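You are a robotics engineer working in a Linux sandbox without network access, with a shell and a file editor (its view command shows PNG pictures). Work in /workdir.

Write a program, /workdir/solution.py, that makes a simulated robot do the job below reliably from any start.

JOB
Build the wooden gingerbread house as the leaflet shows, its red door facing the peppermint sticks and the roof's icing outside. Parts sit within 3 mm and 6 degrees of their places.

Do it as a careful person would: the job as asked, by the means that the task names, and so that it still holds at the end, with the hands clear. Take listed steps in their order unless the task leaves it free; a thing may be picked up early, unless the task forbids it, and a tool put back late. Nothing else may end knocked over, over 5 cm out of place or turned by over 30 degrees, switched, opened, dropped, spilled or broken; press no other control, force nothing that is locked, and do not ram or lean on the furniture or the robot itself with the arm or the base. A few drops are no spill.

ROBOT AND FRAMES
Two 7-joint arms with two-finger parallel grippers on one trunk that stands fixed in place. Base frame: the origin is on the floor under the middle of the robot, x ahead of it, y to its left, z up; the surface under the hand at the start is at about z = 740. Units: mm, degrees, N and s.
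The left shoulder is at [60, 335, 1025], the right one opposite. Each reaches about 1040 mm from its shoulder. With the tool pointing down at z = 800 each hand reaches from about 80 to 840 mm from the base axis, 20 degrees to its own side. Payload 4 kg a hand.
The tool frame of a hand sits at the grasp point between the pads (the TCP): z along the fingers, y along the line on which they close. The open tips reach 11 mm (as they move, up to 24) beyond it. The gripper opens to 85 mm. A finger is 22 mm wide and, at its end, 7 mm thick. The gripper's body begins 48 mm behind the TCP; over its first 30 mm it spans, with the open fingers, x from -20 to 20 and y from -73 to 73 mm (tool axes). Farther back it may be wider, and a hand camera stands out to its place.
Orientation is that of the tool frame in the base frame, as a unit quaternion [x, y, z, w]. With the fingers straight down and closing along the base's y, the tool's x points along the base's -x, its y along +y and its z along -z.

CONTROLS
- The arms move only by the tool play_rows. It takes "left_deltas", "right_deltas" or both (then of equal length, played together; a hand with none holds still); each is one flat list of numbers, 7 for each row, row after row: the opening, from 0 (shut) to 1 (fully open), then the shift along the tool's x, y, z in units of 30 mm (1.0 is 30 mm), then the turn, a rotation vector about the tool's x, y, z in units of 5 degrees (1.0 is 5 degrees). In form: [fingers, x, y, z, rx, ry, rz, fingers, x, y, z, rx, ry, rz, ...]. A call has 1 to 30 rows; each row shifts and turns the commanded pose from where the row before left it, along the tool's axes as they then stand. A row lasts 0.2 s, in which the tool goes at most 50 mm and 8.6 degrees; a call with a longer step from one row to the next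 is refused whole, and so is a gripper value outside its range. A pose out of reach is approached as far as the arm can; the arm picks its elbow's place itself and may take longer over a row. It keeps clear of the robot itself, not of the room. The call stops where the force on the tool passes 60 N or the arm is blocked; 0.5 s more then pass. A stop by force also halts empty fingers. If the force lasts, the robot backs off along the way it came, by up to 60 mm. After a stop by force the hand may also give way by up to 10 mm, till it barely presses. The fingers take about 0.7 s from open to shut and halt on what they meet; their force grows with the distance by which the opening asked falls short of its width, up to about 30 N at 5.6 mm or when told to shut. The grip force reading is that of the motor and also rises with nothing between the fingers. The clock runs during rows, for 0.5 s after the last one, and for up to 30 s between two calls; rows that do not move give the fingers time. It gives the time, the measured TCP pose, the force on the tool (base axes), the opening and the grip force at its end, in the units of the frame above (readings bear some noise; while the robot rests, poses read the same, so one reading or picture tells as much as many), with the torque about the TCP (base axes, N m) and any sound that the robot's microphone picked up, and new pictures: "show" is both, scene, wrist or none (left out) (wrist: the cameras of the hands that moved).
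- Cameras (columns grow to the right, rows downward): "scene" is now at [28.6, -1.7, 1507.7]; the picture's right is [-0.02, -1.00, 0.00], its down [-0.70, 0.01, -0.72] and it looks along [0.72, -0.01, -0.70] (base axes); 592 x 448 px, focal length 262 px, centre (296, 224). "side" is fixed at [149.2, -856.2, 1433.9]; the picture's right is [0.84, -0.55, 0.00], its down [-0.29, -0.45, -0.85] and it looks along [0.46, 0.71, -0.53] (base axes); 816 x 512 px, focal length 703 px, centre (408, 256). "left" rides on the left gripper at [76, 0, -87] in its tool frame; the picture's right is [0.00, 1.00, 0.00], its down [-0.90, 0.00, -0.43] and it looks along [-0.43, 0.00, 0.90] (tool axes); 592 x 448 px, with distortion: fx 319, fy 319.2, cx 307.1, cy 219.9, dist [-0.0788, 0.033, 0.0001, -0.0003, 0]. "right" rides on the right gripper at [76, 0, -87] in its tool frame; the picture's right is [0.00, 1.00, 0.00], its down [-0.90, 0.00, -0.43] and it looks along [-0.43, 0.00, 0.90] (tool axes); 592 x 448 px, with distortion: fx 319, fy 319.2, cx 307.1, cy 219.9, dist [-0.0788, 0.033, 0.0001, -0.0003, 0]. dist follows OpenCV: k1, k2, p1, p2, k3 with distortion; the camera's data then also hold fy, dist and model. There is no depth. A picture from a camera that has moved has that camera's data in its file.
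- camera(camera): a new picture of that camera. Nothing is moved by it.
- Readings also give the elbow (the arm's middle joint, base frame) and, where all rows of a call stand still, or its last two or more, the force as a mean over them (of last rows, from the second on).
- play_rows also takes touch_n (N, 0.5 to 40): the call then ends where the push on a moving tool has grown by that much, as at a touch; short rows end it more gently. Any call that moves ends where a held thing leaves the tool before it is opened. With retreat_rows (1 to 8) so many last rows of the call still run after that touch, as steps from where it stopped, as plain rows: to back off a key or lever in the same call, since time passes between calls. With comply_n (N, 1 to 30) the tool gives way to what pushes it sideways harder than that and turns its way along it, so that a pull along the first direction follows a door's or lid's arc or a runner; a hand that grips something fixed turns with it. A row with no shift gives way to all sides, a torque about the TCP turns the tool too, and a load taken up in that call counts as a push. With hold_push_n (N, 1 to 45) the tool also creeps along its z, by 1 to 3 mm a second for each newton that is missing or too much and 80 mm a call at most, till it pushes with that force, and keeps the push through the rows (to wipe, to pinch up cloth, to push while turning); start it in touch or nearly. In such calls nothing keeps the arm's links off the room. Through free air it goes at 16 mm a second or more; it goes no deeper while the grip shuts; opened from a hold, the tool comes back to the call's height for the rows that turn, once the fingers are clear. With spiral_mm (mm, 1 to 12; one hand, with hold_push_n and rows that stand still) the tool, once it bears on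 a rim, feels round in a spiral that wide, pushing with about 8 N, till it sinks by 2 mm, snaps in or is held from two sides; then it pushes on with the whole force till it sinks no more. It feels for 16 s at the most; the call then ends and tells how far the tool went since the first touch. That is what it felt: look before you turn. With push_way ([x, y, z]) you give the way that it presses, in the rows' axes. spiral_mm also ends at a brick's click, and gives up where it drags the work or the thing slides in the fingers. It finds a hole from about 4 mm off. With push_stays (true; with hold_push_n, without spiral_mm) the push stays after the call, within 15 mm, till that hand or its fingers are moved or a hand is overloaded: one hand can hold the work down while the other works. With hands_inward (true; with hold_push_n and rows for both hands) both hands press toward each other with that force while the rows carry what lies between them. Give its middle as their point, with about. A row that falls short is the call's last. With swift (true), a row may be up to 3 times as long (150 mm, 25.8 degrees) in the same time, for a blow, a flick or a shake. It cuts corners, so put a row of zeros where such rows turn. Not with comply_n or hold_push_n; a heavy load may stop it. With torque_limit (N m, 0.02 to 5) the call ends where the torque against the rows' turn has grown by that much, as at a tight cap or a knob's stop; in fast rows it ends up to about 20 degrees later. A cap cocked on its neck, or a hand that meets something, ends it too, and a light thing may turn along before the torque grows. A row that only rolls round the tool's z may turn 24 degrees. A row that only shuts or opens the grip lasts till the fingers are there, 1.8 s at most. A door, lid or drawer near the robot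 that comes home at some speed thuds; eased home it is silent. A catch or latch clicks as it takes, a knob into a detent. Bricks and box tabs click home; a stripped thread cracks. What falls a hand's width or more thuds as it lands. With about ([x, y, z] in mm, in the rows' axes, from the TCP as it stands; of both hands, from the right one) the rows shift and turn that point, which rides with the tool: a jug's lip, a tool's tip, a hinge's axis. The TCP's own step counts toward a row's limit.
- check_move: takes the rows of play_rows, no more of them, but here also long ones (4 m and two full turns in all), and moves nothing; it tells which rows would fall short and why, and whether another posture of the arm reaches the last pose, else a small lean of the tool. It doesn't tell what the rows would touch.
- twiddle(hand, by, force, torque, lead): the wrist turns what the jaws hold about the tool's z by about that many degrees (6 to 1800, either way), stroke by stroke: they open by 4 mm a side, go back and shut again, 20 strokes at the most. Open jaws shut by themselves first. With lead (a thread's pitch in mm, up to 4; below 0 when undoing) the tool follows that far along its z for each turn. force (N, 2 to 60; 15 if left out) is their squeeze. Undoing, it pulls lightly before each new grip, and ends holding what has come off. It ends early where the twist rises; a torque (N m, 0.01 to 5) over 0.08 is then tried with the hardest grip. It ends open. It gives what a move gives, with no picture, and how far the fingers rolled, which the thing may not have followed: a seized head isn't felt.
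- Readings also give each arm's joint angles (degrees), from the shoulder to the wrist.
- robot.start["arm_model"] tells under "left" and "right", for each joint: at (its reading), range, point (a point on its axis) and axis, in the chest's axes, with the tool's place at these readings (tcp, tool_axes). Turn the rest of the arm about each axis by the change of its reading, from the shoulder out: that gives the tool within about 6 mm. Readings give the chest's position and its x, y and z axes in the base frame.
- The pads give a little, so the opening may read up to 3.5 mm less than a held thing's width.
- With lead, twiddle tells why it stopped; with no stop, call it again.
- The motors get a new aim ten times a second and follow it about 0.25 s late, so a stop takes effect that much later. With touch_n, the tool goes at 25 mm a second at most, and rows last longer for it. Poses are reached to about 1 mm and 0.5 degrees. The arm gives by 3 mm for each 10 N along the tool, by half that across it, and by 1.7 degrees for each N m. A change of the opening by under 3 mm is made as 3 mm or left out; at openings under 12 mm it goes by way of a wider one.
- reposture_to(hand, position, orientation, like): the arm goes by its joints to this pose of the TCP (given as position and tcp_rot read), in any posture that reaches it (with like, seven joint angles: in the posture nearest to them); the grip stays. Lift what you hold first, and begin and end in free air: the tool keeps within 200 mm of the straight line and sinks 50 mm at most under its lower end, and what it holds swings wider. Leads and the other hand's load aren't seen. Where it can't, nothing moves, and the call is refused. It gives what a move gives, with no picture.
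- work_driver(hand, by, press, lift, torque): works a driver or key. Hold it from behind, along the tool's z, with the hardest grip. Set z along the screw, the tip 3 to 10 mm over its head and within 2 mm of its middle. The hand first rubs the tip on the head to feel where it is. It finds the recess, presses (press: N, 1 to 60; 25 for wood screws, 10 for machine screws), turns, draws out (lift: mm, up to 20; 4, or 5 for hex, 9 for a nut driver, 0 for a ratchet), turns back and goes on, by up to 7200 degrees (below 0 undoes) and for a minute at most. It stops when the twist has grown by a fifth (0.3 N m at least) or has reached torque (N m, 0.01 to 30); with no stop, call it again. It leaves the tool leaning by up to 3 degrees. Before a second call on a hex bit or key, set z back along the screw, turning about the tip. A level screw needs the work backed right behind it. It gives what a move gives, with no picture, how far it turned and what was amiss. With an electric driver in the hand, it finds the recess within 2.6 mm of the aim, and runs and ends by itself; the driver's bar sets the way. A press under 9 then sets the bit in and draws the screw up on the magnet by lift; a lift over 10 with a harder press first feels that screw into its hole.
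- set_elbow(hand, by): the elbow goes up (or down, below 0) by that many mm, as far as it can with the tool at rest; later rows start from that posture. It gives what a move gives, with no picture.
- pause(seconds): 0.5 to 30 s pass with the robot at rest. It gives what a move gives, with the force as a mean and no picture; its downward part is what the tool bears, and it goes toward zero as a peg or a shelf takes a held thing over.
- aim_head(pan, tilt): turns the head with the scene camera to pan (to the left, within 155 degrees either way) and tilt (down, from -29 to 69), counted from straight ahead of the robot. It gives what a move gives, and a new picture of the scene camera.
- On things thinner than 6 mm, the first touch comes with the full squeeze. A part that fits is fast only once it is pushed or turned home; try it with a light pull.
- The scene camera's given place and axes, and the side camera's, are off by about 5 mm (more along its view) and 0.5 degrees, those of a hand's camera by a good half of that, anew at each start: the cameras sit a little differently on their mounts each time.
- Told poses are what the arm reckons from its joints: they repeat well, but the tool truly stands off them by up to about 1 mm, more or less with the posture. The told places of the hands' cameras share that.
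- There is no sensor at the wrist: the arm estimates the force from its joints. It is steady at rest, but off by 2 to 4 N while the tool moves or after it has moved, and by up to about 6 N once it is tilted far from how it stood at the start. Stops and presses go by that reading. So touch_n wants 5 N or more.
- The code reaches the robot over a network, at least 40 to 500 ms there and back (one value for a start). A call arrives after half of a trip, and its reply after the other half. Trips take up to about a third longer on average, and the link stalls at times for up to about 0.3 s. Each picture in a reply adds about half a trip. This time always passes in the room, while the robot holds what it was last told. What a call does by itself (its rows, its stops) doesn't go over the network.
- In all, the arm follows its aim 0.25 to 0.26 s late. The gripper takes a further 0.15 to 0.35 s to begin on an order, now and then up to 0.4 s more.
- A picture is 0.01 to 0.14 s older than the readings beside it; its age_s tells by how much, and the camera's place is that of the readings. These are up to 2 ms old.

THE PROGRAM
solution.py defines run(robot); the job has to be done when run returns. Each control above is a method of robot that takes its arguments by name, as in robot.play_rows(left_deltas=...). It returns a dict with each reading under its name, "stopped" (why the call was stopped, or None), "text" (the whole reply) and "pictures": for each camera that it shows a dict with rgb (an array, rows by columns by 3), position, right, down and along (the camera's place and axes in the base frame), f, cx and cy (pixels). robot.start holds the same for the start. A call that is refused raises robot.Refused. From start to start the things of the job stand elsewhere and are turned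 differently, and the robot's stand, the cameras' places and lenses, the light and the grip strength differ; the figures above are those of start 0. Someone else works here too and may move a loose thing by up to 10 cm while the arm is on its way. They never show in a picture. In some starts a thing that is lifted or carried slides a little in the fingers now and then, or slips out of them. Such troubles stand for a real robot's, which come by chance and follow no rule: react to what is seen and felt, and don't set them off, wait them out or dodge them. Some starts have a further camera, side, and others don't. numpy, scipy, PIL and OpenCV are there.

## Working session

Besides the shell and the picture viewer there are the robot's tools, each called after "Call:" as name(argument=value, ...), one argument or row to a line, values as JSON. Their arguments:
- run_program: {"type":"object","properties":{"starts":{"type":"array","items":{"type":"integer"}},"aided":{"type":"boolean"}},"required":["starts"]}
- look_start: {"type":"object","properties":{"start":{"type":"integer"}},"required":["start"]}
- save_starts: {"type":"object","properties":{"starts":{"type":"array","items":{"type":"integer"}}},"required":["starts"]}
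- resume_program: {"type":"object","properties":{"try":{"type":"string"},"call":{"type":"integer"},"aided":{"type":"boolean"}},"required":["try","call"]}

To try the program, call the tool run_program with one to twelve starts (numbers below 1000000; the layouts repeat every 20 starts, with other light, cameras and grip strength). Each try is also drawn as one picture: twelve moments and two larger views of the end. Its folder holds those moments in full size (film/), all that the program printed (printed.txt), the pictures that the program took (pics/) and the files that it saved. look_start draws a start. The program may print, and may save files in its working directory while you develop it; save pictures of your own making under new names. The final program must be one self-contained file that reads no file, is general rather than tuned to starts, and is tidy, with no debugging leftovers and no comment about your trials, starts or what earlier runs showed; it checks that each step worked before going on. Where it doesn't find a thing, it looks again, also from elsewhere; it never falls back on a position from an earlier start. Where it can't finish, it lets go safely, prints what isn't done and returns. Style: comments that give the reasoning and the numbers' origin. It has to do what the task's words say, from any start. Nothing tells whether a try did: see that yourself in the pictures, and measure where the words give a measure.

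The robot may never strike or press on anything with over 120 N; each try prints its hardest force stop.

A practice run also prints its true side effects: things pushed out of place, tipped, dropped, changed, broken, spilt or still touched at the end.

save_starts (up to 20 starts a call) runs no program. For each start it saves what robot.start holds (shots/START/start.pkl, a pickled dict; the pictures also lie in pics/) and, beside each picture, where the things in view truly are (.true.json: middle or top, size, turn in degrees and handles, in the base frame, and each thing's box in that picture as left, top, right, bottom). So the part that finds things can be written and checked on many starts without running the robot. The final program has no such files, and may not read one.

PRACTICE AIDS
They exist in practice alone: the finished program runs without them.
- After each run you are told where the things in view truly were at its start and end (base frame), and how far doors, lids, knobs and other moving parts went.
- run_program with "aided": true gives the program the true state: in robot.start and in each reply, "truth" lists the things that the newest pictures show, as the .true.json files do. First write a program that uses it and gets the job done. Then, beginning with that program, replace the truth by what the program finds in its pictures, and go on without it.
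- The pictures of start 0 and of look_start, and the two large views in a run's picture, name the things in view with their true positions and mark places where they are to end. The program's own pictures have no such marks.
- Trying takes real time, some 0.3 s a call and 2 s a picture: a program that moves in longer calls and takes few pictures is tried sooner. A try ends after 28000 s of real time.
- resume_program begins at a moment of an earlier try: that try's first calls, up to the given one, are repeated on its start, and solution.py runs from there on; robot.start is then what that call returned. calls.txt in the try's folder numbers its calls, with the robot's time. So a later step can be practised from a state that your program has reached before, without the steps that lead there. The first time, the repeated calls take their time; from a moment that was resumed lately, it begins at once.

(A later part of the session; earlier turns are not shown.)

```bash
cd /workdir; cat src/c_vision.py
```

```text
# ---------------------------------------------------------------- seeing

class View:
    """A picture with its camera. The camera's told pose is corrected by `world` and by `mount`."""

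    def __init__(self, picture, mount=np.eye(4), white=(200, 200, 200), world=np.eye(4)):
        self.hands = []     # as they stood when it was taken
        axes = np.array([picture[k] for k in ('right', 'down', 'along')], float).T
        self.told = world @ pose(picture['position'], Rotation.from_matrix(axes).as_matrix())
        self.pose = self.told @ mount
        self.focal = vec(picture['f'], picture.get('fy', picture['f']))
        self.centre = vec(picture['cx'], picture['cy']) - PIXEL_CENTRE
        self.dist = np.array(picture.get('dist', np.zeros(5)), float)
        self.raw = np.asarray(picture['rgb'], np.float32)
        self.rgb = cv2.GaussianBlur(self.raw, (0, 0), 0.6) * (200 / np.array(white, np.float32))
        self.size = np.array(self.rgb.shape[1::-1])

    def distort(self, x, y):
        k1, k2, p1, p2, k3 = self.dist
        r2 = np.minimum(x * x + y * y, 4)
        gain = 1 + r2 * (k1 + r2 * (k2 + r2 * k3))
        return x * gain + 2 * p1 * x * y + p2 * (r2 + 2 * x * x), y * gain + p1 * (r2 + 2 * y * y) + 2 * p2 * x * y

    def project(self, points):
        local = apply(inverse(self.pose), points)
        depth = np.maximum(local[..., 2], 1e-3)
        return np.stack(self.distort(local[..., 0] / depth, local[..., 1] / depth), -1) * self.focal + self.centre

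    def rays(self, pixels):
        aim = (pixels - self.centre) / self.focal
        flat = aim.copy()
        for _ in range(6):
            flat += aim - np.stack(self.distort(flat[..., 0], flat[..., 1]), -1)
        return unit(np.concatenate([flat, np.ones_like(flat[..., :1])], -1)) @ self.pose[:3, :3].T

    def shows(self, pixels, margin=2):
        return ((pixels > margin) & (pixels < self.size - 1 - margin)).all(-1)

    def sample(self, pixels, image=None):
        """The picture's values at these pixels (at most 30000 by 30000 of them)."""
        image = self.rgb if image is None else image
        grid = np.clip(pixels, -10, 5000).astype(np.float32).reshape(len(pixels), -1, 2)
        values = cv2.remap(image, grid, None, cv2.INTER_LINEAR, borderMode=cv2.BORDER_REPLICATE)
        return values.reshape(pixels.shape[:-1] + image.shape[2:])


PIXEL_CENTRE = 0.5


def cast(view, pixels, bodies):
    """What these pixels ought to show: distance, index of the body (or -1), paint and colour."""
    rays = view.rays(pixels)
    distance = np.full(len(rays), 1e5)
    owner = np.full(len(rays), -1)
    paint = np.full(len(rays), PAINT['room'])
    upward = np.ones(len(rays))
    for index, body in enumerate(bodies):
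        T, shape = body.pose, body.shape
        eye = apply(inverse(T), view.pose[:3, 3])
        to_middle = body.middle - view.pose[:3, 3]
        beyond = to_middle @ to_middle - shape.radius ** 2
        near = np.flatnonzero(rays @ to_middle > np.sqrt(beyond)) if beyond > 0 else np.arange(len(rays))
        if not len(near):
            continue
        local = rays[near] @ T[:3, :3]
        for solid in shape.solids:
            height = solid.planes[:, :3] @ eye + solid.planes[:, 3]
            facing = height > 0
            if not facing.any():
                continue
            closing = -solid.planes[:, :3] @ local.T
            entries = height[facing, None] / np.maximum(closing[facing], 1e-9)
            enter = entries.max(0)
            leave = (height[~facing, None] / np.minimum(closing[~facing], -1e-9)).min(0)
            hit = np.flatnonzero((enter < leave) & (enter < distance[near]))
            rows = near[hit]
            distance[rows], owner[rows], paint[rows] = enter[hit], index, solid.paint
            upward[rows] = (solid.planes[facing, :3] @ T[2, :3])[entries[:, hit].argmax(0)]
        if shape.prints:
            hit = np.flatnonzero(owner[near] == index)
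            paints = paint[near[hit]]
            for figure in shape.prints:
                figure.paint_over(eye + local[hit] * distance[near[hit], None], paints)
            paint[near[hit]] = paints
    # The light comes from above: upright faces show about 0.6 of a top face's brightness.
    return distance, owner, paint, COLOURS[paint] * (0.62 + 0.38 * np.maximum(upward, -0.5))[:, None]


def tint_first(contrast):
    """Plays down brightness, which shadows change, against tint, which they don't."""
    return contrast - 0.6 * contrast.mean(-1, keepdims=True)


class Edges:
    """The edges of some bodies that a view ought to show, and the like edges near them in its picture."""

    CANDIDATES = 3

    def __init__(self, view, bodies, scene, reach):
        self.view, scene = view, scene + view.hands
        points = np.vstack([apply(b.pose, b.shape.edges[:, :3]) for b in bodies])
        ways, faces = (np.vstack([b.shape.edges[:, k:k + 3] @ b.pose[:3, :3].T for b in bodies]) for k in (3, 6))
        pixels = view.project(points)
        tangent = view.project(points + ways) - pixels
        sight = points - view.pose[:3, 3]
        distance = np.linalg.norm(sight, axis=1)
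        # Edges that point at the camera tell nothing, nor do prints seen edge-on; of the rest, one point in 3 px is enough.
        speed = np.linalg.norm(tangent, axis=1)
        spacing = np.concatenate([np.full(len(b.shape.edges), b.shape.spacing) for b in bodies])
        keep = view.shows(pixels, 4) & (speed * distance > 0.25 * view.focal[0])
        keep &= ~faces.any(1) | (abs((faces * sight).sum(1)) > 0.15 * distance)
        keep &= (np.arange(len(points)) * 0.618034) % 1 < speed * spacing / 3
        keep[keep] = cast(view, pixels[keep], scene)[0] > distance[keep] - 0.3
        points, pixels, normal = points[keep], pixels[keep], unit(tangent[keep])[:, ::-1] * (-1, 1)
        # Only clean steps count, with one colour for 1.7 px on either side.
        beside = pixels[:, None] + vec(-1.7, -0.4, 0.4, 1.7)[:, None] * normal[:, None]
        _, owner, paint, colour = cast(view, beside.reshape(-1, 2), scene)
        colour = colour.reshape(-1, 4, 3)
        contrast = tint_first((colour[:, 2] - colour[:, 1]) / (colour[:, 2] + colour[:, 1]))
        wider = tint_first((colour[:, 3] - colour[:, 0]) / (colour[:, 3] + colour[:, 0]))
        strength = np.linalg.norm(contrast, axis=1)
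        keep = (strength > 0.1) & (np.linalg.norm(wider - contrast, axis=1) < 0.5 * strength)
        keep &= (paint.reshape(-1, 4) != PAINT['hand']).all(1)      # the hands are modelled too roughly
        self.points, self.pixels, self.normal = points[keep], pixels[keep], normal[keep]
        self.count = keep.sum()
        self.found = self.merit = np.zeros((0, self.CANDIDATES))
        if self.count:
            self.search(contrast[keep], reach)

    def search(self, contrast, reach):
        """Looks across each edge, `reach` px either way, for steps of the expected colour."""
        across = np.arange(-reach - 2, reach + 2.1, 0.5)
        line = self.pixels[:, None] + across[:, None] * self.normal[:, None]
        tangent = self.normal[:, None, ::-1] * (1, -1)
        profile = sum(self.view.sample(line + k * tangent) for k in (-1.2, 0, 1.2)) / 3
        before, after = profile[:, :-6], profile[:, 6:]
        strength = np.linalg.norm(contrast, axis=1, keepdims=True)
        seen = tint_first((after - before) / (after + before + 16))
        agreeing = (seen * contrast[:, None]).sum(2) / strength
        merit = np.clip(agreeing / np.minimum(0.5 * strength, 0.15), 0, 1) * (agreeing / (np.linalg.norm(seen, axis=2) + 0.01)) ** 2
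        level = (after + before).mean(1) + 16
        slope = ((profile[:, 5:-1] - profile[:, 1:-5]) * (tint_first(contrast) / level)[:, None]).sum(2)
        left, middle, right = slope[:, :-2], slope[:, 1:-1], slope[:, 2:]
        merit = np.where((middle > left) & (middle >= right) & (merit[:, 1:-1] > 0.25), merit[:, 1:-1], 0)
        place = across[4:-4] + 0.25 * (left - right) / np.minimum(left + right - 2 * middle, -1e-9)
        best = np.argsort(-merit * (1 - 0.3 * abs(across[4:-4]) / reach), axis=1)[:, :self.CANDIDATES]
        self.found, self.merit = np.take_along_axis(place, best, 1), np.take_along_axis(merit, best, 1)

    def rates(self, frame):
        """How many px each edge moves across itself per mm and degree of a step in `frame`."""
        moved = (apply(frame @ step_pose(step) @ inverse(frame), self.points) for step in np.eye(6) * 0.02)
        return np.stack([((self.view.project(p) - self.pixels) * self.normal).sum(1) / 0.02 for p in moved], 1)


class Fit:
    """Moves a body, with what rides on it, till its edges lie on those in the pictures.

    `doubt` is how far off it may be (mm and degrees, along and about the axes of `frame`).
    Afterwards `match` is the share of its edges that were found within a pixel, `count` their
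    number, `step` the move and `information` the inverse covariance that the pictures alone give.
    """

    NOISE = 1.0     # px; about three times the scatter, as neighbours on an edge err alike

    def __init__(self, body, views, scene, doubt, frame=None, riders=(), reaches=(6, 3)):
        start = body.pose
        frame = start if frame is None else frame
        prior = np.diag(1 / np.array(doubt, float) ** 2)
        self.step, self.match, self.count, self.information = np.zeros(6), 0.0, 0, np.zeros((6, 6))
        for reach in reaches:
            self.edges = [Edges(view, [body, *riders], scene, reach) for view in views]
            self.count = sum(e.count for e in self.edges)
            if self.count < 8:
                self.match = 0.0
                break
            rates = np.vstack([e.rates(frame @ step_pose(self.step)) for e in self.edges])
            found = np.vstack([e.found for e in self.edges])
            merit = np.vstack([e.merit for e in self.edges])
            self.step = self.step + self.solve(rates, found, merit, prior, reach)
            body.put(frame @ step_pose(self.step) @ inverse(frame) @ start, body.parent)

    def solve(self, rates, found, merit, prior, reach):
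        """Weighted least squares, in which each edge's pull narrows on its nearest candidate."""
        change = np.zeros(6)
        for width in np.r_[np.geomspace(0.7 * reach, 0.6, 10), 0.6, 0.6]:
            miss = found - (rates @ change)[:, None]
            like = merit * np.exp(-0.5 * (miss / width) ** 2)
            share = like / (like.sum(1, keepdims=True) + 0.15)
            weight = 1 / max(self.NOISE, width) ** 2
            self.information = weight * (rates.T * share.sum(1)) @ rates
            change = np.linalg.solve(self.information + prior, weight * rates.T @ (share * found).sum(1) - prior @ self.step)
        self.match = ((merit > 0) & (abs(miss) < 1)).any(1).mean()
        return change


def sweep(view, body, riders, span, turns, step):
    """Slides and turns a flat holder to where the picture is most like it; gives the likeness (-1 to 1).

    The pattern is the holder with its parts and a 25 mm rim of the board, as this view would show them.
    """
    T, shape = body.pose, body.shape
    # A golden-ratio lattice has no rows that could line up with the holder's edges.
    lattice = np.outer(np.arange(700) + 0.5, (1 / 700, 0.618034, 0)) % 1
    pixels = view.project(apply(T, (shape.low - 25 + lattice * (shape.high - shape.low + 50)) * (1, 1, 0)))
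    ground = Body('ground', Shape([box('board', (-400, 400), (-400, 400), (-30, shape.low[2]))]), T)
    distance, owner, _, colour = cast(view, pixels, [ground, body, *riders])
    points = apply(inverse(T), view.pose[:3, 3] + view.rays(pixels) * distance[:, None])[owner >= 0]
    pattern = tint_first(np.log(colour[owner >= 0]))
    blur = 0.4 * step * view.focal[0] / np.linalg.norm(T[:3, 3] - view.pose[:3, 3])
    image = tint_first(np.log(cv2.GaussianBlur(view.rgb, (0, 0), blur) + 10))
    grid = np.stack(np.meshgrid(*(np.arange(0, n, 4.0) for n in view.size)), -1)
    free = (cast(view, grid.reshape(-1, 2), view.hands)[1] < 0).reshape(grid.shape[:2]).astype(np.float32)
    offsets = np.arange(-span, span + 0.1, step)
    offsets = np.array([(x, y, 0) for x in offsets for y in offsets])
    best = -1.0
    for yaw in turns:
        at = view.project(apply(T @ turn(z=yaw), points) + offsets[:, None])
        weight = (view.shows(at) * view.sample(at / 4, free))[..., None]
        total = weight.sum(1, keepdims=True) + 1
        seen = view.sample(at, image)
        seen, expected = (c - (c * weight).sum(1, keepdims=True) / total for c in (seen, pattern))
        likeness = (weight * seen * expected).sum((1, 2)) / np.sqrt(
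            (weight * seen ** 2).sum((1, 2)) * (weight * expected ** 2).sum((1, 2)) + 1e-6)
        likeness *= np.minimum(1, total[:, 0, 0] / (0.45 * len(points)))
        if likeness.max() > best:
            best = likeness.max()
            body.put(pose(offsets[likeness.argmax()]) @ T @ turn(z=yaw), None)
    return best


class Evidence:
    """How much likelier each pixel of a view is under each of a part's paints than under the known scene."""

    def __init__(self, view, part, scene):
        self.view = view
        grid = np.stack(np.meshgrid(*(np.arange(0, n, 2.0) for n in view.size)), -1)
        expected = cast(view, grid.reshape(-1, 2), scene + view.hands)
        depth, _, paint, colour = (column.reshape(grid.shape[:2] + column.shape[1:]) for column in expected)
        mute = np.isin(paint, (PAINT['hand'], PAINT['room']))
        self.depth = np.where(cv2.dilate(mute.astype(np.uint8), np.ones((5, 5))), 0, depth)
        rgb = view.rgb[::2, ::2]
        # The known scene gets the benefit of a few pixels' doubt, and any pixel may be some unknown thing.
        known = np.max([self.likelihood(rgb, np.roll(colour, (a, b), (0, 1)), 0.05) for a in (-1, 0, 1) for b in (-1, 0, 1)], 0)
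        known = np.maximum(known, -3)
        # A stick's white sides take on the tint of what is near; it is then known by its stripes.
        least = -2.5
        if part.kind == 'stick':
            unexpected = self.stripiness(rgb) - cv2.dilate(self.stripiness(colour), np.ones((3, 3)))
            least = np.clip(unexpected / 0.012 - 2.5, least, 2)
        self.gains = np.zeros((len(PAINTS), *known.shape), np.float32)
        for number in np.unique(part.shape.skin[2]):
            gain = np.maximum(self.likelihood(rgb, 0.9 * COLOURS[number], 0.08) - known, least)
            self.gains[number] = cv2.GaussianBlur(gain, (0, 0), 0.6)

    @staticmethod
    def stripiness(rgb):
        redness = np.log((rgb[..., 0] + 30) / (rgb[..., 1] + 30))
        return cv2.GaussianBlur(abs(redness - cv2.GaussianBlur(redness, (0, 0), 1.5)), (0, 0), 1)

    @staticmethod
    def likelihood(rgb, colour, spread):
        """As a logarithm. Tint keeps within `spread` but for the grain, and may deepen in shadow,
        where the light has come by way of like faces; brightness rises by some 50 % or falls by more."""
        size = np.linalg.norm(rgb, axis=-1) + 1
        light = np.log(size / np.linalg.norm(colour, axis=-1) / 0.75)
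        deepened = colour ** (1 + 0.7 * np.clip(-light, 0, 1)[..., None])
        tint = np.minimum(*(np.linalg.norm(unit(rgb) - unit(c), axis=-1) for c in (colour, deepened))) / (spread + 2 / size)
        return -0.5 * (tint ** 2 + (light / np.where(light > 0, 0.55, 0.75)) ** 2)

    def gain(self, points, paints, normals=None):
        """The gain at these points, 0 where they would be hidden; with normals, weighted by the pixels they cover."""
        pixels = self.view.project(points)
        column, row = np.moveaxis(np.clip(pixels / 2 + 0.5, 0, self.view.size // 2 - 1).astype(int), -1, 0)
        way = self.view.pose[:3, 3] - points
        distance = np.sqrt(np.einsum('...i,...i', way, way))
        gain = (self.view.shows(pixels) & (distance < self.depth[row, column] + 3)) * self.gains[paints, row, column]
        if normals is None:
            return gain
        return gain * np.maximum(np.einsum('...i,...i', way, normals), 0) / distance * (300 / np.maximum(distance, 100)) ** 2


class Search:
    """Looks in some views for a part that may lie anyhow among some points (`cells`):
    poses climb at random toward covering the most evidence."""

    def __init__(self, part, views, scene, cells):
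        self.shape, self.cells, self.random = part.shape, cells, np.random.default_rng(part.troubles)
        self.evidence = [Evidence(view, part, scene) for view in views]
        # How far it is to the nearest thing, in steps of 5 mm; a part that isn't held rests on something.
        self.corner = cells.min(0) - self.shape.radius
        grid = np.stack(np.meshgrid(*map(np.arange, self.corner, cells.max(0) + self.shape.radius, [5] * 3), indexing='ij'), -1)
        self.room = np.full(grid.shape[:3], 0.0 if part.state == 'held' else 60.0)
        for body in scene if part.state != 'held' else ():
            local = apply(inverse(body.pose), grid)
            near = ((local > body.shape.low - 60) & (local < body.shape.high + 60)).all(-1)
            self.room[near] = np.minimum(self.room[near], body.shape.heights(local[near]))

    def scores(self, middles, turns, count):
        points, normals, paints = (column[:count] for column in self.shape.skin)
        matrices = turns.as_matrix().transpose(0, 2, 1)
        points, normals = (points - self.shape.middle) @ matrices + middles[:, None], normals @ matrices
        score = np.mean([evidence.gain(points, paints, normals).mean(1) for evidence in self.evidence], 0)
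        steps = np.clip((points - self.corner) / 5 + 0.5, 0, np.array(self.room.shape) - 1).astype(int)
        room = self.room[tuple(np.moveaxis(steps, -1, 0))]
        amiss = np.maximum(abs(room.min(1)) - 6, 0) / 30 + 3 * (room < -3).mean(1)
        return score - (abs(score) + 0.02) * np.minimum(amiss, 2)

    def climb(self, middles, turns, keep, count, stride, swing):
        """Climbs from the best `keep` poses, judged by `count` points; gives them back with their scores."""
        best = self.scores(middles, turns, count)
        order = np.argsort(-best)[:keep]
        middles, turns, best = middles[order], turns[order], best[order]
        for _ in range(24):
            scale = self.random.uniform(0.2, 1, (len(best), 1))
            moved = middles + scale * self.random.normal(0, stride * self.shape.radius, middles.shape)
            swung = Rotation.from_rotvec(scale * self.random.normal(0, swing, middles.shape), degrees=True) * turns
            tried = self.scores(moved, swung, count)
            better = tried > best
            middles[better], turns[better], best[better] = moved[better], swung[better], tried[better]
        return middles, turns, best

    def poses(self):
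        """Likely poses of the part, the best first."""
        paints = np.unique(self.shape.skin[2])
        votes = sum(np.max([evidence.gain(self.cells, paint) for paint in paints], 0) for evidence in self.evidence)
        votes = np.maximum(votes, 0.01) ** 3
        middles = self.cells[self.random.choice(len(votes), 6000, p=votes / votes.sum())]
        # Half of the poses start flat on a side or an edge, as most things come to lie.
        flat = Rotation.from_euler('z', self.random.uniform(0, 360, 3000), degrees=True) * Rotation.create_group('O')[self.random.integers(24, size=3000)]
        turns = Rotation.concatenate([flat, Rotation.random(3000, random_state=self.random)])
        for keep, count, stride, swing in ((1500, 60, 0.2, 30), (600, 120, 0.15, 20), (150, 250, 0.08, 10), (30, 500, 0.04, 5)):
            middles, turns, best = self.climb(middles, turns, keep, count, stride, swing)
        # The parts look much alike when turned over or round, so the best pose is tried in all those ways, and upright.
        first = best.argmax()
        over = Rotation.from_euler('zx', list(itertools.product(range(0, 360, 90), range(0, 360, 30))), degrees=True)
        upright = Rotation.from_euler('z', range(0, 360, 30), degrees=True)
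        turns = Rotation.concatenate([turns[first] * over, upright, turns])
        middles = np.vstack([np.tile(middles[first], (len(over) + len(upright), 1)), middles])
        for count, stride, swing in ((250, 0.2, 4), (250, 0.1, 3), (500, 0.04, 2)):
            middles, turns, best = self.climb(middles, turns, len(middles), count, stride, swing)
        return [pose(middles[k], turns[k].as_matrix()) @ pose(-self.shape.middle)
                for k in np.argsort(-best) if best[k] >= best.max() - 0.45 * abs(best.max())]


def best_fit(part, views, scene, trials):
    """Fits the part from each trial pose that is unlike those before, and leaves it where most edges are explained."""
    fits, tried = [], []
    for T in trials:
        turns = (0, 180) if part.kind == 'stick' else part.turns
        if len(tried) < 25 and not any(mm < 12 and degrees < 15 for U in tried for yaw in turns
                                       for mm, degrees in [apart(T @ turn(z=yaw), U)]):
            tried.append(T)
            part.put(T, part.parent)
            fit = Fit(part, views, scene, (3, 3, 3, 5, 5, 5), T @ pose(part.shape.middle), reaches=(10, 6, 3))
            # No two parts can fill the same room.
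            skin = apply(part.pose, part.shape.skin[0][:400])
            inside = sum((body.shape.heights(apply(inverse(body.pose), skin)) < -1).mean()
                         for body in scene if isinstance(body, Part) and body is not part)
            fits.append((fit.count * (fit.match - 0.45 - 3 * inside), fit, part.pose))
    _, fit, T = max(fits, key=lambda entry: entry[0])
    part.put(T, part.parent)
    return fit


def locate(part, views, scene, cells, guesses=()):
    """Puts the part where the views show it, among these points or at a guessed pose, and gives the fit."""
    others = [body for body in scene if body is not part]
    best_fit(part, views, others + [part], [*guesses, *Search(part, views, others, cells).poses()])
    middle = pose(part.shape.middle * (0, 1, 1))
    flips = (turn(), turn(x=180), turn(y=180), turn(z=180))
    return best_fit(part, views, others + [part], [part.pose @ middle @ flip @ inverse(middle) for flip in flips])
```

```bash
cd /workdir; cat src/d_kit.py src/e_arm.py
```

```text
# ---------------------------------------------------------------- the kit

BASE_Z = 774.0      # first guess of the base's top: table 740, pastry board 14, base 20
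HOUSE_X = 30.0      # the middle of the house, on the base


class Part(Body):
    """A part of the house. It starts at `seat` on its block; `place` is its pose on the base."""

    def __init__(self, name, kind, shape, block, seat, place):
        super().__init__(name, shape, seat, block)
        self.kind, self.block, self.seat, self.place = kind, block, seat, place
        self.is_round = kind in ('stick', 'gumdrop')
        # The turns about its own upright after which it looks the same.
        self.turns = range(0, 360, 15) if self.is_round else (0,) if kind == 'roof' or 'door' in name else (0, 180)
        self.state = 'waiting'      # then held and placed; after a fall, lost and then loose
        self.is_pinpointed = False  # while loose: seen closely, and not touched since
        self.troubles = 0
        self.earlier_troubles = 0   # those from before it was last picked up

    def off(self, home):
        """How far its middle is from where it would be at this pose, and how far it is turned: mm and degrees."""
        mm = np.linalg.norm(self.middle - apply(home, self.shape.middle))
        if self.is_round:
            upright = self.pose[:3, 2] @ home[:3, 2]
            return mm, np.degrees(np.arccos(min(1, abs(upright) if self.kind == 'stick' else upright)))
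        return mm, min(apart(self.pose, home @ turn(z=yaw))[1] for yaw in self.turns)


def roof_place(side, slope=SLOPE):
    """A roof panel with its foot in the hooks of one side (1 is the left), at this slope."""
    return (shift(HOUSE_X, side * HOOK[0], HOOK[1]) @ turn(z=-90 * side) @ turn(y=90 - SLOPE)
            @ shift(z=PLATE * np.sin(np.radians(slope - SLOPE))) @ turn(y=SLOPE - slope) @ shift(-PLATE / 2, 0, TAB))


class Kit:
    """The base, the two slotted blocks and the parts, in the order of the leaflet's steps.

    The base's x axis points from the sticks' holes to the house, so the door looks along -x.
    `where` is the base's pose; the blocks' poses are first guesses, which the pictures then correct.
    """

    def __init__(self, where):
        self.base = Body('snow base', snow_base(), where)
        self.board = Body('board', Shape([box('board', (-160, 160), (-380, 380), (-14, 0))]), where @ shift(10, 0, -20))
        self.table = Body('table', Shape([box('table', (-210, 600), (-1500, 630), (-40, 0))]), shift(z=-14), self.board)
        # The leaflets lean back somewhere behind the board, and a wall runs along the table's left end.
        leaflets = Solid('room', *([(220, y, 0), (280, y, 260), (500, y, 260), (500, y, 0)] for y in (-900, 150)))
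        self.backdrop = Body('backdrop', Shape([leaflets, box('room', (-900, 600), (630, 700), (-40, 1200))]), np.eye(4), self.board)
        left = Body('left block', slotted_block(
            [slot(x, 0, 6.8, width) for x, width in ((105, 60.8), (55, 60.8), (5, 44.8), (-45, 44.8))]
            + [slot(-100, y, 6.8, 16.8) for y in (-40, 40)]), where @ shift(10, 250, -2))
        right = Body('right block', slotted_block(
            [slot(105, 0, 6.8, 125.8), slot(55, 0, 6.8, 125.8), slot(-5, 0, 16.8, 14.8)]
            + [circle(-45, y, 6.4) for y in (-55, 55)] + [circle(-100, y, 4.4) for y in (-55, 0, 55)]), where @ shift(10, -250, -2))
        self.blocks = dict(left=left, right=right)
        self.holders = [self.base, left, right]
        self.parts = [
            Part('window gable', 'gable', gable(False), left, shift(105), shift(75)),
            Part('door gable', 'gable', gable(True), left, shift(55), shift(-15)),
            Part('right wall', 'wall', wall(), left, shift(5), shift(HOUSE_X, -50) @ turn(z=-90)),
            Part('left wall', 'wall', wall(), left, shift(-45), shift(HOUSE_X, 50) @ turn(z=-90)),
            Part('right roof panel', 'roof', roof(), right, shift(55), roof_place(-1)),
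            Part('left roof panel', 'roof', roof(), right, shift(105), roof_place(1)),
            Part('chimney', 'chimney', chimney(), right, shift(-5), shift(HOUSE_X, 0, 108.5)),
            Part('left stick', 'stick', stick(), right, shift(-45, 55), shift(-47, 32)),
            Part('right stick', 'stick', stick(), right, shift(-45, -55), shift(-47, -32)),
            Part('left tree', 'tree', tree(), left, shift(-100, -40), shift(-22, 98)),
            Part('right tree', 'tree', tree(), left, shift(-100, 40), shift(-22, -98)),
            Part('red gumdrop', 'gumdrop', gumdrop('red'), right, shift(-100, -55), shift(-76, 80)),
            Part('yellow gumdrop', 'gumdrop', gumdrop('yellow'), right, shift(-100, 55), shift(-80, 0)),
            Part('green gumdrop', 'gumdrop', gumdrop('green'), right, shift(-100, 0), shift(-76, -80))]

    def on(self, holder):
        return [part for part in self.parts if part.parent is holder]

    @property
    def bodies(self):
        return [self.table, self.backdrop, self.board, *self.holders, *(part for part in self.parts if part.state != 'lost')]




# ---------------------------------------------------------------- grasps

class Grasp(typing.NamedTuple):
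    """The tool's pose in a part's frame, the opening to come with, and the width between the pads."""
    pose: np.ndarray
    opening: float
    width: float
    for_placing: bool = False


def placing_grasps(part, side):
    """How the hand of this side holds a part to place it: from above, in each of its like turns."""
    height, aside, tilt, opening, width = dict(
        gable=(98, 0, 0, 32, 6), wall=(58, 0, 0, 26, 6), tree=(58, 0, 0, 26, 6),
        roof=(66, 22, 0, 26, 6),            # beside the notch
        chimney=(50, 0, 0, 50, 30),
        stick=(50, 7, -14, 30, 12),         # for these the hand leans back from the roof's overhang
        gumdrop=(30.5, 4, -12, 36, 21))[part.kind]
    return [Grasp(shift(z=height) @ turn(z=yaw + 90 * side) @ FINGERS_DOWN @ turn(y=tilt) @ shift(aside), opening, width, True)
            for yaw in part.turns]


def pinches(part):
    """Where a part has two parallel faces: a pose midway between them, with y across them, and their distance."""
    across = dict(x=turn(z=90), y=turn(), z=turn(x=90))
    listed = dict(
        gable=[(0, 0, -6, 'y', 60)],
        wall=[(0, 0, -6, 'y', 44), (0, 0, 27, 'z', 78), (0, 30, 33, 'z', 66), (0, -30, 33, 'z', 66), (0, 0, 22, 'y', 81.8)],
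        tree=[(0, 0, -6, 'y', 16), (0, 0, 0, 'y', 23.6)],
        roof=[(5.5, y, 27.5, 'z', 8) for y in (-25, 0, 25)] + [(0, y, 29.5, 'z', 83) for y in (-45, -24, 24, 45)] + [(0, 0, 24, 'z', 72)],
        chimney=[(0, 0, -4, 'x', 16), (0, 0, -4, 'y', 14), (0, 0, 30, 'x', 29.6), (0, 0, 24, 'y', 32), (0, 0, 19.75, 'z', 63.5)],
        stick=[(0, 0, z, 'y', 12) for z in (-4, 8, 24, 40)] + [(0, 0, 17.75, 'z', 59.5)],
        gumdrop=[(0, 0, -6, 'y', 8), (0, 0, 7, 'y', 21.5), (0, 0, 4.5, 'z', 32)])[part.kind]
    if part.kind in ('gable', 'wall', 'tree', 'roof'):
        listed += [(0, y, z, 'x', PLATE) for y in range(-54, 55, 18) for z in range(-4, 110, 18)
                   if (part.shape.heights(np.insert(circle(y, z, 4, 4), 0, 0, 1)) < 0).all()]
    spins = [0]
    if part.is_round:       # level across it as it lies, a little off that, and square to it
        spins = np.degrees(np.arctan2(part.pose[2, 1], part.pose[2, 0])) + vec(0, 20, -20, 90)
    return [(turn(z=spin) @ shift(x, y, z) @ across[axis], width) for x, y, z, axis, width in listed
            for spin in (spins if axis == 'y' else spins[:1])]


def shallow_grasps(part):
    """Tool poses all round each pinch, with the fingertips only just at it, and the pinch's width."""
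    return [(middle @ turn(y=angle) @ shift(aside, 0, -finger_tip(width)), width) for middle, width in pinches(part)
            for angle in range(0, 360, 15) for aside in ((0,) if width == PLATE else (0, -6.5, 6.5, -9, 9))]


def hold(part, tool, width):
    """How many square mm of the part both pads would bear on; 0 if the fingers would meet it elsewhere first."""
    pad = np.mgrid[-10:11:2, 0:1, -36.5:0:1.5].reshape(3, -1).T + (0, 0, finger_tip(width))
    area = 3 * np.all([part.shape.heights(apply(tool, pad + (0, side * (width / 2 - 0.8), 0))) < 0 for side in (1, -1)], 0).sum()
    free = area and clearance(gripper(round(width + 4)), tool @ shift(z=finger_tip(width) - finger_tip(width + 4)),
                              [Body(part.name, part.shape, np.eye(4))], 2) > 1.1
    return area * free


def way_out(part, grasp):
    """The first move with a part that was loose: back the way the hand came, or out of a hole that it stands in."""
    way = part.pose[:3, 2] if grasp.for_placing else -(part.pose @ grasp.pose)[:3, 2]
    return way * (22 if way[2] > 0.95 else 50)


def room_between(first, second):
    """The gap between two hands, while the second comes to take a part from the first and the first then leaves."""
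    holder = [Body('hand', gripper(round(first.opening)), first.pose)]
    return min(clearance(gripper(round(opening)), second.pose @ shift(z=-back), holder, 12)
               for opening, back in ((second.width, 0), (second.opening, 0), (second.opening, 20)))


def takeovers(part, grasp, side):
    """The placing grasps with which the hand of this side can take the part from this grasp, the roomiest first."""
    options = placing_grasps(part, side)[::2 if part.is_round else 1]
    return ranked([(room, option) for option in options if (room := room_between(grasp, option)) > 3])


def stopgaps(part, grasp, side):
    """Grasps with which the other hand can hold the part meanwhile, so that the hand of this side can take it anew."""
    options = [Grasp(tool @ shift(z=8) @ turn(z=roll), min(85, width + 16), width) for tool, width in shallow_grasps(part)
               for roll in (0, 180) if width < 70 and -0.6 < tool[:3, 2] @ grasp.pose[:3, 2] < 0.1 and -0.1 < tool[2, 2] < 0.6]
    options = ranked([(area, option) for option in options if (area := hold(part, option.pose, option.width)) > 30])
    return list(itertools.islice((option for option in options
                                  if room_between(grasp, option) > 4 and takeovers(part, option, side)), 4))


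# ---------------------------------------------------------------- moving

class Trouble(Exception):
    """A step didn't go as planned; the caller looks again and decides what to do."""


class Failure(Exception):
    """The job can't be finished."""


def hand_pose(position, yaw, lean=(0, 0)):
    """Fingers down, turned by `yaw` about the vertical, then leaned by a level rotation vector."""
    return pose(position) @ turn(*lean) @ turn(z=yaw) @ FINGERS_DOWN


class Arm:
    """One arm with its gripper and its camera."""

    # A posture well inside all joint ranges, elbow up and outward (the two arms read alike
    # in mirrored postures). With the elbow straight up the arm may flip over at its shoulder.
    POSTURE = [-15.0, 38.0, -55.0, 95.0, 32.0, 65.0, 55.0]
    # The camera in the tool's frame, as the robot's description gives it.
    CAMERA = shift(76.2, 0, -86.9) @ turn(y=-25.45) @ turn(z=90)

    def __init__(self, robot, name):
        self.robot, self.name = robot, name
        self.side = 1 if name == 'left' else -1
        self.hand = Body('hand', gripper(85), np.eye(4))
        # Corrections: of the arm's base, of the camera's mount and colours, and of the tool's told position.
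        self.world, self.mount, self.white, self.offset = np.eye(4), np.eye(4), vec(200, 200, 200), np.zeros(3)
        self.load = self.grasp = None
        self.is_wound_up = True     # its joints may be far from POSTURE
        self.backdrop = None        # what the elbow has to keep off
        self.model = robot.start['arm_model'][name]
        self.chest = pose(robot.start['chest position'], np.transpose(robot.start['chest axes']))
        self.read(robot.start)
        self.opening = self.width

    @property
    def at(self):
        return self.hand.local

    def read(self, reply):
        self.width = reply[self.name + '_grip_width']
        self.joints = np.array(reply[self.name + '_joint angles'])
        self.hand.local = self.world @ pose(self.offset + reply[self.name + '_position'],
                                            Rotation.from_quat(reply[self.name + '_tcp_rot']).as_matrix())
        self.hand.shape = gripper(int(np.clip(round(self.width), 0, 85)))
        if self.load and self.width < self.grasp.width - 4:      # the pads give by up to 3.5 mm
            part, self.load = self.load, None
            part.put(part.pose, None)
            part.state = 'lost'
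            raise Trouble('the %s slipped out of the fingers' % part.name)
        return reply

    def steps(self, waypoints, step, swing):
        """Poses along straight lines through the waypoints, at most `step` mm and `swing` degrees apart."""
        poses = [self.at]
        for goal in waypoints:
            way, about = goal[:3, 3] - poses[-1][:3, 3], pose_step(inverse(poses[-1]) @ goal)[3:]
            count = int(max(1, np.ceil(np.linalg.norm(way) / step), np.ceil(np.linalg.norm(about) / swing)))
            poses += [pose(share * way) @ poses[-1] @ turn(*share * about) for share in np.arange(1, count + 1) / count]
        return poses[1:]

    def deltas(self, poses):
        """One row to each pose. They count from the measured pose, which makes up for what the tool lags behind."""
        steps = (pose_step(inverse(A) @ B) for A, B in zip([self.at, *poses], poses))
        return {self.name + '_deltas': [float(value) for step in steps
                                        for value in (min(1, self.opening / 85), *step[:3] / 30, *step[3:] / 5)]}

    def can_follow(self, waypoints, then=()):
        poses = self.steps([*waypoints[::-(len(waypoints) // 12 + 1)][::-1], *then], 400, 80)
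        return 'would fall short' not in self.robot.check_move(**self.deltas(poses[:30]))['text']

    def linkage(self, joints):
        """At these joint angles: a point on each joint's axis, the axes, and the tool's pose."""
        T, points, axes = self.chest, [], []
        for point, axis, angle in zip(np.array(self.model['point']), np.array(self.model['axis']), joints - self.model['at']):
            points.append(apply(T, point))
            axes.append(T[:3, :3] @ axis)
            T = T @ pose(point) @ turn(*axis * angle) @ pose(-point)
        return np.array(points), np.array(axes), T @ pose(self.model['tcp'], np.transpose(self.model['tool_axes']))

    def elbow_gaps(self, poses):
        """How far the elbow is from the backdrop, now and at each pose. The arm turns its joints
        as little as it can, so a pseudo-inverse foretells the elbow's place to a few mm."""
        joints = self.joints
        points, axes, tool = self.linkage(joints)
        elbows = [points[3]]
        for goal in poses:
            for _ in range(2):
                miss = pose_step(inverse(tool) @ goal).reshape(2, 3) @ tool[:3, :3].T
                rates = np.c_[np.radians(np.cross(axes, tool[:3, 3] - points)), axes].T
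                joints = joints + np.clip(np.linalg.pinv(rates) @ miss.ravel(), -20, 20)
                points, axes, tool = self.linkage(joints)
            elbows.append(points[3])
        return self.backdrop.shape.heights(apply(inverse(self.backdrop.pose), elbows))

    def safe_stretch(self, poses):
        """As many of the poses as leave the elbow room; where there are none, the elbow is first swung up and in."""
        for _ in range(4):
            gaps = self.elbow_gaps(poses)
            # The elbow is 55 mm in radius; where it is too near already, it may at least go no nearer.
            tight = np.flatnonzero(gaps[1:] < min(90, gaps[0] - 3))
            if not len(tight) or tight[0] > 0:
                return poses[:tight[0]] if len(tight) else poses
            self.read(self.robot.set_elbow(hand=self.name, by=40))
        raise Trouble('the %s elbow would meet the wall' % self.name)

    def move(self, *waypoints, step=40.0, swing=7.5, touch=None):
        """Goes through the waypoints. With `touch` (N) it stops at a touch and then gives True."""
        poses, options = self.steps(waypoints, step, swing), dict(touch_n=touch) if touch else {}
        while poses:
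            stretch = self.safe_stretch(poses[:30])
            stopped = self.read(self.robot.play_rows(**self.deltas(stretch), **options))['stopped']
            self.is_wound_up |= self.joints[1] < 12
            if stopped and "row's line" in stopped:
                return True
            mm, degrees = apart(self.at, stretch[-1])
            if stopped or mm > 15 or degrees > 5:
                raise Trouble(stopped or 'the %s hand fell short of its aim' % self.name)
            poses = poses[len(stretch):]
            poses[:1] = self.steps(poses[:1], step, swing)      # what it lags must not make the next row too long
        return False

    def grip(self, opening):
        self.opening = opening
        self.move(self.at)

    def reposture(self, goal):
        self.read(self.robot.reposture_to(hand=self.name, position=goal[:3, 3].tolist(), like=self.POSTURE,
                                          orientation=Rotation.from_matrix(goal[:3, :3]).as_quat().tolist()))
        self.is_wound_up = False

    def look(self):
        """A picture, once the arm has stopped creeping. The camera's told pose repeats to 0.1 mm
        in any posture and the tool's only to 1 mm, so the tool's pose is taken from the camera's."""
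        self.read(self.robot.pause(seconds=0.5))
        view = View(self.robot.camera(camera=self.name)['pictures'][self.name], self.mount, self.white, self.world)
        tool = view.told @ inverse(self.CAMERA)
        self.offset = self.offset + tool[:3, 3] - self.at[:3, 3]
        self.hand.local = tool
        return view

    def yaw_and_lean(self, T):
        """The arguments of hand_pose for T. The last joint can't pass its stop, which it meets when the
        hand is turned some 35 degrees inward from yaw 0, so yaw counts on from there."""
        axis = np.cross(-UP, T[:3, 2])
        lean = unit(axis) * np.degrees(np.arctan2(np.linalg.norm(axis), -T[2, 2]))
        level = turn(*-lean) @ T @ FINGERS_DOWN
        yaw = np.degrees(np.arctan2(level[1, 0], level[0, 0]))
        return self.side * ((self.side * yaw + 40) % 360 - 40), lean[:2]

    def between(self, A, B, mm=400, degrees=30):
        """Poses from A to B, at most so far apart, that turn the way which the last joint allows."""
        (yaw_a, lean_a), (yaw_b, lean_b) = self.yaw_and_lean(A), self.yaw_and_lean(B)
        way = B[:3, 3] - A[:3, 3]
        count = int(max(np.linalg.norm(way) / mm, np.linalg.norm([yaw_b - yaw_a, *(lean_b - lean_a)]) / degrees)) + 1
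        return [hand_pose(A[:3, 3] + s * way, yaw_a + s * (yaw_b - yaw_a), lean_a + s * (lean_b - lean_a))
                for s in np.arange(count + 1) / count]


def calibrate(arm, base, sightings):
    """Finds how a hand's camera sits on its mount, and with that where the base is.

    The base stands level and still while the hand turns and leans over it. A sighting is a view,
    the base's pose as fitted to that view alone, and the fit's information.
    """
    start = base.pose
    unseen = np.diag([0.15 ** 2] * 3 + [0.04 ** 2] * 3)     # scatter of the told camera poses

    def misses(x):
        out = [x[:3] / 4, x[3:6] / 0.4, pose_step(start @ step_pose(x[6:]))[3:5] / 0.02]
        for view, seen, information in sightings:
            expected = view.pose @ inverse(view.told @ step_pose(x[:6])) @ start @ step_pose(x[6:])
            root = np.linalg.cholesky(np.linalg.inv(information + np.eye(6) * 1e-3) + unseen)
            out.append(np.linalg.solve(root, pose_step(inverse(seen) @ expected)))
        return np.concatenate(out)

    x = least_squares(misses, np.zeros(12), loss='soft_l1').x
    arm.mount = step_pose(x[:6])
    base.put(start @ step_pose(x[6:]), None)
    return abs(misses(x)[8:]).max()
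```

```bash
cd /workdir; cat src/f_job.py
```

```text
# ---------------------------------------------------------------- the bench

GOOD_MATCH = 0.6    # share of edges found: 0.7 to 0.95 where a body is, under 0.4 where it isn't
ROOM = 22.0         # kept free around what is carried; it may have slid 16 mm down the fingers


def lifted(T, height):
    return shift(z=height) @ T


class Bench:
    """The two arms and the kit: getting about without touching anything, and keeping track of things."""

    def __init__(self, robot):
        self.robot = robot
        self.left, self.right = self.arms = [Arm(robot, name) for name in ('left', 'right')]
        self.kit = Kit(shift(500, 0, BASE_Z))
        self.random = np.random.default_rng(0)

    def other(self, arm):
        return self.right if arm is self.left else self.left

    def arm_for(self, point):
        """The arm on this point's side, once the other is out of its way."""
        arm = self.left if point[1] > self.kit.board.pose[1, 3] else self.right
        self.park(self.other(arm))
        return arm

    # ------------------------------------------------------------ getting about

    def gap(self, arm, tool, limit, opening, apart_from=()):
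        """How near the hand would come to anything but its load, with the tool at this pose."""
        others = [b for b in (*self.kit.bodies, self.other(arm).hand) if b not in (arm.load, *apart_from)]
        return clearance(gripper(round(opening)), tool, others, limit)

    def open_above(self, arm, tool, room, opening):
        """Whether the hand has this much room at this pose, and on its way down to it."""
        return all(self.gap(arm, lifted(tool, height), room, opening) >= room for height in (0, 25, 50, 90, 140))

    def relief(self):
        """A map of the heights that a hand has to stay above, in cells of 4 mm; gives its look-up and its top."""
        corner = self.kit.base.pose[:2, 3] - 800

        def cells(points):
            return tuple(np.clip((points[:, :2] - corner) / 4, 0, 399).astype(int).T)

        heights = np.full((400, 400), self.kit.base.pose[2, 3], np.float32)
        for part in self.kit.parts:
            if part.state not in ('held', 'lost'):
                points = apply(part.pose, np.vstack([part.shape.frame, part.shape.skin[0]]))
                np.maximum.at(heights, cells(points), points[:, 2])
        heights = cv2.dilate(heights, cv2.getStructuringElement(cv2.MORPH_ELLIPSE, (9, 9)))
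        return lambda points: heights[cells(points)] + ROOM, heights.max() + ROOM

    def routes(self, arm, goal):
        """Ways to the goal, the best first: straight up, across, and straight down.

        An empty hand crosses above everything. A part is carried as low as there is room, in a bow
        round what stands in the way, so that it has not far to fall if it slips.
        """
        relief, top = self.relief()
        outline = gripper(round(max(arm.opening, arm.width))).frame
        if arm.load:
            outline = np.vstack([outline, apply(arm.load.local, arm.load.shape.frame)])
        line = arm.between(arm.at, goal, 25, 7.5) if arm.load else arm.between(arm.at, goal)
        across = np.cross(UP, goal[:3, 3] - arm.at[:3, 3])
        rated = []
        for bow in (0, 0.15, -0.15, 0.3, -0.3) if arm.load else (0,):
            poses = [pose(across * bow * np.sin(np.pi * s)) @ T for s, T in zip(np.linspace(0, 1, len(line)), line)]
            needs = vec(*(T[2, 3] + ((relief(p) if arm.load else top) - p[:, 2]).max()
                          for T in poses for p in [apply(T, outline)]))
            needs = np.max([needs, np.r_[arm.at[2, 3], needs[:-1]], np.r_[needs[1:], goal[2, 3]]], axis=0)
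            heights = np.minimum(np.maximum.accumulate(needs), np.maximum.accumulate(needs[::-1])[::-1])
            # It stays over the board, well away from the table's edge and the leaflet.
            astray = max(abs(apply(inverse(self.kit.board.pose), T[:3, 3])[0]) for T in poses) - 125
            rated.append((-heights.mean() - 30 * abs(bow) - 3 * max(astray, 0),
                          [lifted(T, height - T[2, 3]) for T, height in zip(poses, heights)] + [goal]))
        return ranked(rated)

    def try_travel(self, arm, goal, stay_high=False, then=()):
        """Goes to the goal, or to above it, if the arm can get there and on through the poses `then`."""
        other = self.other(arm)
        obstacles = [body for body in (other.hand, other.load, self.kit.backdrop) if body]
        hand = gripper(round(max(arm.opening, arm.width)))
        least = min(12, clearance(hand, arm.at, obstacles, 13) - 1)
        for waypoints in self.routes(arm, goal):
            if (all(clearance(hand, T, obstacles, 12) >= least for T in arm.steps(waypoints, 50, 20))
                    and arm.can_follow(waypoints, then)):
                # A part that slips from a slow hand doesn't roll far.
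                arm.move(*waypoints[:-1] if stay_high else waypoints, step=22 if arm.load else 40)
                return True
        return False

    def travel(self, arm, goal, stay_high=False):
        """Like try_travel, but if need be it starts afresh from the easy posture."""
        if not self.try_travel(arm, goal, stay_high):
            arm.is_wound_up = True
            self.park(arm)
            if not self.try_travel(arm, goal, stay_high):
                raise Trouble('the %s hand cannot get there' % arm.name)

    def park(self, arm):
        """Beside the base, higher than any part, where neither the other arm nor the head's view is hindered.

        Over many moves the joints drift from their easy posture; here they are brought back to it.
        """
        rest = self.kit.board.pose @ hand_pose((20, arm.side * 310, 260), arm.side * 90)
        if apart(arm.at, rest)[0] > 10 and not self.try_travel(arm, rest):
            arm.move(lifted(arm.at, max(0, rest[2, 3] + 40 - arm.at[2, 3])))
            arm.is_wound_up = True
        if arm.is_wound_up:
            arm.reposture(rest)

    # ------------------------------------------------------------ looking

    def look(self, arm):
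        view = arm.look()
        view.hands = [Body('hand', each.hand.shape, each.at) for each in self.arms]
        return view

    def look_from(self, arm, yaw, target, distances, part=None):
        """A view of the target from one side, as close and as low as there is room; None if there is none."""
        arm.opening = 85
        obstacles = [b for b in (*self.kit.bodies, self.other(arm).hand) if b is not part]
        for distance, lean in itertools.product(distances, (20, 0)):
            tool = hand_pose((0, 0, 0), yaw) @ turn(y=-lean)
            tool = pose(target - apply(tool @ Arm.CAMERA, (0, 0, distance))) @ tool
            sight = np.linspace(apply(tool, Arm.CAMERA[:3, 3]), target, 100)[:-8]
            if part and any(b.shape.gap(apply(inverse(b.pose), sight), 1) < 0 for b in obstacles):
                continue
            if self.open_above(arm, tool, 25, 85) and self.try_travel(arm, tool):
                return self.look(arm)
        return None

    def look_round(self, arm, target, distances, part=None, count=3):
        """Views of the target from `count` sides, if there are so many; with a part, from sides that don't hide it."""
        yaws = [arm.side * yaw for yaw in (0, 90, 180, 270)]
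        if arm.side * arm.yaw_and_lean(arm.at)[0] > 135:
            yaws[:3] = yaws[2::-1]
        views = (self.look_from(arm, yaw, target, distances, part) for yaw in yaws)
        views = list(itertools.islice(filter(None, views), count))
        if not views:
            arm.is_wound_up = True
            raise Trouble('the %s hand finds nowhere to look from' % arm.name)
        return views

    # ------------------------------------------------------------ finding the kit

    def lay_out(self, where):
        """Sets the model of the kit up round a base at this pose."""
        self.kit = Kit(where)
        for arm in self.arms:
            arm.backdrop = self.kit.backdrop

    def find_base(self, pictures):
        """Finds the base, to some 20 mm, in the first of these pictures that shows it."""
        for picture in pictures.values():
            view, base = View(picture), Body('snow base', self.kit.base.shape, shift(500, 0, BASE_Z))
            view.hands = [arm.hand for arm in self.arms]
            sweep(view, base, [], 300, range(-40, 41, 20), 20)
            if sweep(view, base, [], 24, range(-15, 16, 3), 4) > 0.8:
                return self.lay_out(base.pose)
        raise Trouble('the snow base is not to be seen')

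    def calibrate(self, arm, agreed=None):
        """Shows the empty base to the hand's camera from four sides, one of them aslant."""
        base, sightings = self.kit.base, []
        arm.opening = 50
        for yaw, lean, height in ((90, -30, 80), (180, 0, 100), (90, 0, 100), (0, 0, 100)):
            self.travel(arm, base.pose @ hand_pose((0, 0, height), arm.side * yaw, (arm.side * lean, 0)) @ shift(20))
            view = self.look(arm)
            level = base.pose
            fit = self.follow(base, view, tilt=0.5)
            sightings.append((view, base.pose, fit.information))
            snow = np.median(view.sample(view.project(apply(base.pose, np.insert(circle(0, 0, 65), 2, 0, 1))), view.raw), 0)
            base.put(pose(base.pose[:3, 3], level[:3, :3]), None)
        if calibrate(arm, base, sightings) > 6:
            raise Trouble('the snow base was moved while the %s camera was looking at it' % arm.name)
        arm.white = 200 * snow / snow.mean()
        # The two arms' told poses differ by a few mm; the second is made to agree with the first.
        if agreed is not None and apart(agreed, base.pose)[0] < 6:
            arm.world = agreed @ inverse(base.pose)
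            base.put(agreed, None)

    def follow(self, holder, view, tilt=0.01):
        """Corrects the pose of the base or a block, which stay level, from a hand's view; gives the fit.

        A pose that is off along one axis still explains the edges that run that way. So unless
        a fit is plainly right, the holder is also sought nearby and far off, and the best fit counts.
        """
        before, parts, rated = holder.pose, self.kit.on(holder), []

        def fitted(riders):
            fit = Fit(holder, [view], self.kit.bodies, (4, 4, 3, tilt, tilt, 2), riders=riders, reaches=(12, 6, 3))
            return fit if fit.count > 60 else None

        for sweeps in ([], [(24, range(-6, 7, 3), 4)], [(120, range(-30, 31, 10), 12), (16, range(-8, 9, 2), 4)]):
            holder.put(before, None)
            for span, turns, step in sweeps:
                sweep(view, holder, parts, span, turns, step)
            if fit := fitted(parts):
                if fit.match > 0.78:
                    return fit
                rated.append((fit.match, (fit, holder.pose)))
        for fit, T in ranked(rated)[:1]:
            holder.put(T, None)
            # A move takes more proof than a stay. Where a part has left its hole, the bare holder still fits.
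            if fit.match > (0.5 if apart(before, T)[0] < 3 else 0.68) or (fit := fitted([])) and fit.match > 0.7:
                return fit
        holder.put(before, None)
        raise Trouble('the %s is not where it was' % holder.name)

    def go_over(self, arm, holder, goal):
        """Travels to above goal() and looks, till the holder has stayed where it was expected."""
        for _ in range(4):
            self.travel(arm, goal(), stay_high=True)
            before, view = holder.pose, self.look(arm)
            try:
                self.follow(holder, view)
                if apart(before, holder.pose)[0] < 10:
                    return view
            except Trouble:     # from higher up, all the ground over which it can have moved is in view
                arm.move(lifted(arm.at, max(0, holder.pose[2, 3] + 320 - arm.at[2, 3])))
                self.follow(holder, self.look(arm))
        raise Trouble('the %s keeps moving' % holder.name)

    # ------------------------------------------------------------ finding parts

    def pinpoint(self, part, views):
        """Corrects the pose of a part that is roughly known; gives whether the views show it."""
        before = part.pose
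        fit = best_fit(part, views, self.kit.bodies, [before])
        if fit.match < 0.7 or part.state == 'loose':
            cells = apply(before, part.shape.middle) + np.mgrid[-40:41:4, -40:41:4, -40:41:4].reshape(3, -1).T
            fit = locate(part, views, self.kit.bodies, cells, [part.pose])
        if fit.match > 0.5 and fit.count > 30:
            return True
        part.put(before, part.parent)
        return False

    def close_views(self, arm, part):
        return self.look_round(arm, part.middle, (180, 230, 290, 350), part)

    def look_closely(self, part, views):
        """Pinpoints a part that is loose, or may be."""
        part.put(part.pose, None)
        part.state = 'loose'
        part.is_pinpointed = self.pinpoint(part, views)
        if not part.is_pinpointed:
            part.state = 'lost'
        return part.is_pinpointed

    def find(self, part):
        """Searches for a part: round where it was last, then over the whole board and the table about it."""
        board = self.kit.board.pose
        last = np.r_[part.middle[:2], board[2, 3]]
        spots = [apply(board, (x, y, 0)) for x in (-40, 140) for y in (-480, -240, 0, 240, 480)]
        for spot in [last, *sorted(spots, key=lambda spot: np.linalg.norm(spot - last))]:
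            arm = self.arm_for(spot)
            try:
                views = self.look_round(arm, spot, (340, 400))
            except Trouble:
                continue
            # The fall may have shifted the holder on which it landed.
            with contextlib.suppress(Trouble):
                self.follow(min(self.kit.holders, key=lambda holder: np.linalg.norm(holder.middle - spot)), views[0])
            cells = spot + np.mgrid[-200:201:5, -200:201:5, -12:150:5].reshape(3, -1).T
            for _ in range(3):
                fit = locate(part, views, self.kit.bodies, cells)
                seen = part.middle
                resting = -13 < clearance(part.shape, part.pose, self.kit.bodies, 12) < 12
                if fit.match > 0.4 and fit.count > 30 and resting and self.look_closely(part, self.close_views(self.arm_for(seen), part)):
                    return
                cells = cells[np.linalg.norm(cells - seen, axis=1) > part.shape.radius]
        raise Failure('the %s is nowhere on the table' % part.name)

    def seems_home(self, part, views):
        """Whether these views show a waiting or placed part in its hole, or too little of it to tell otherwise."""
        home = part.pose
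        fit = Fit(part, views, self.kit.bodies, (1.5, 1.5, 1.5, 2, 2, 2), home @ pose(part.shape.middle))
        mm, degrees = part.off(home)
        part.put(home, part.parent)
        return fit.match > 0.55 and mm < 2.2 and degrees < 4 or fit.count < 12 * len(views)

    def verify(self, arm, part, views):
        """Makes sure that a part is in its hole, by a close look if these views leave a doubt; else it is loose or lost."""
        if self.seems_home(part, views) or self.seems_home(part, views := self.close_views(arm, part)):
            return True
        holder, local, state, home = part.parent, part.local, part.state, part.pose
        seen = self.look_closely(part, views)
        mm, degrees = part.off(home)
        if seen and (mm < 2.6 and degrees < 5.2 or state == 'waiting' and mm < 7 and degrees < 8):
            part.parent, part.local, part.state = holder, local, state
        return part.state == state
```

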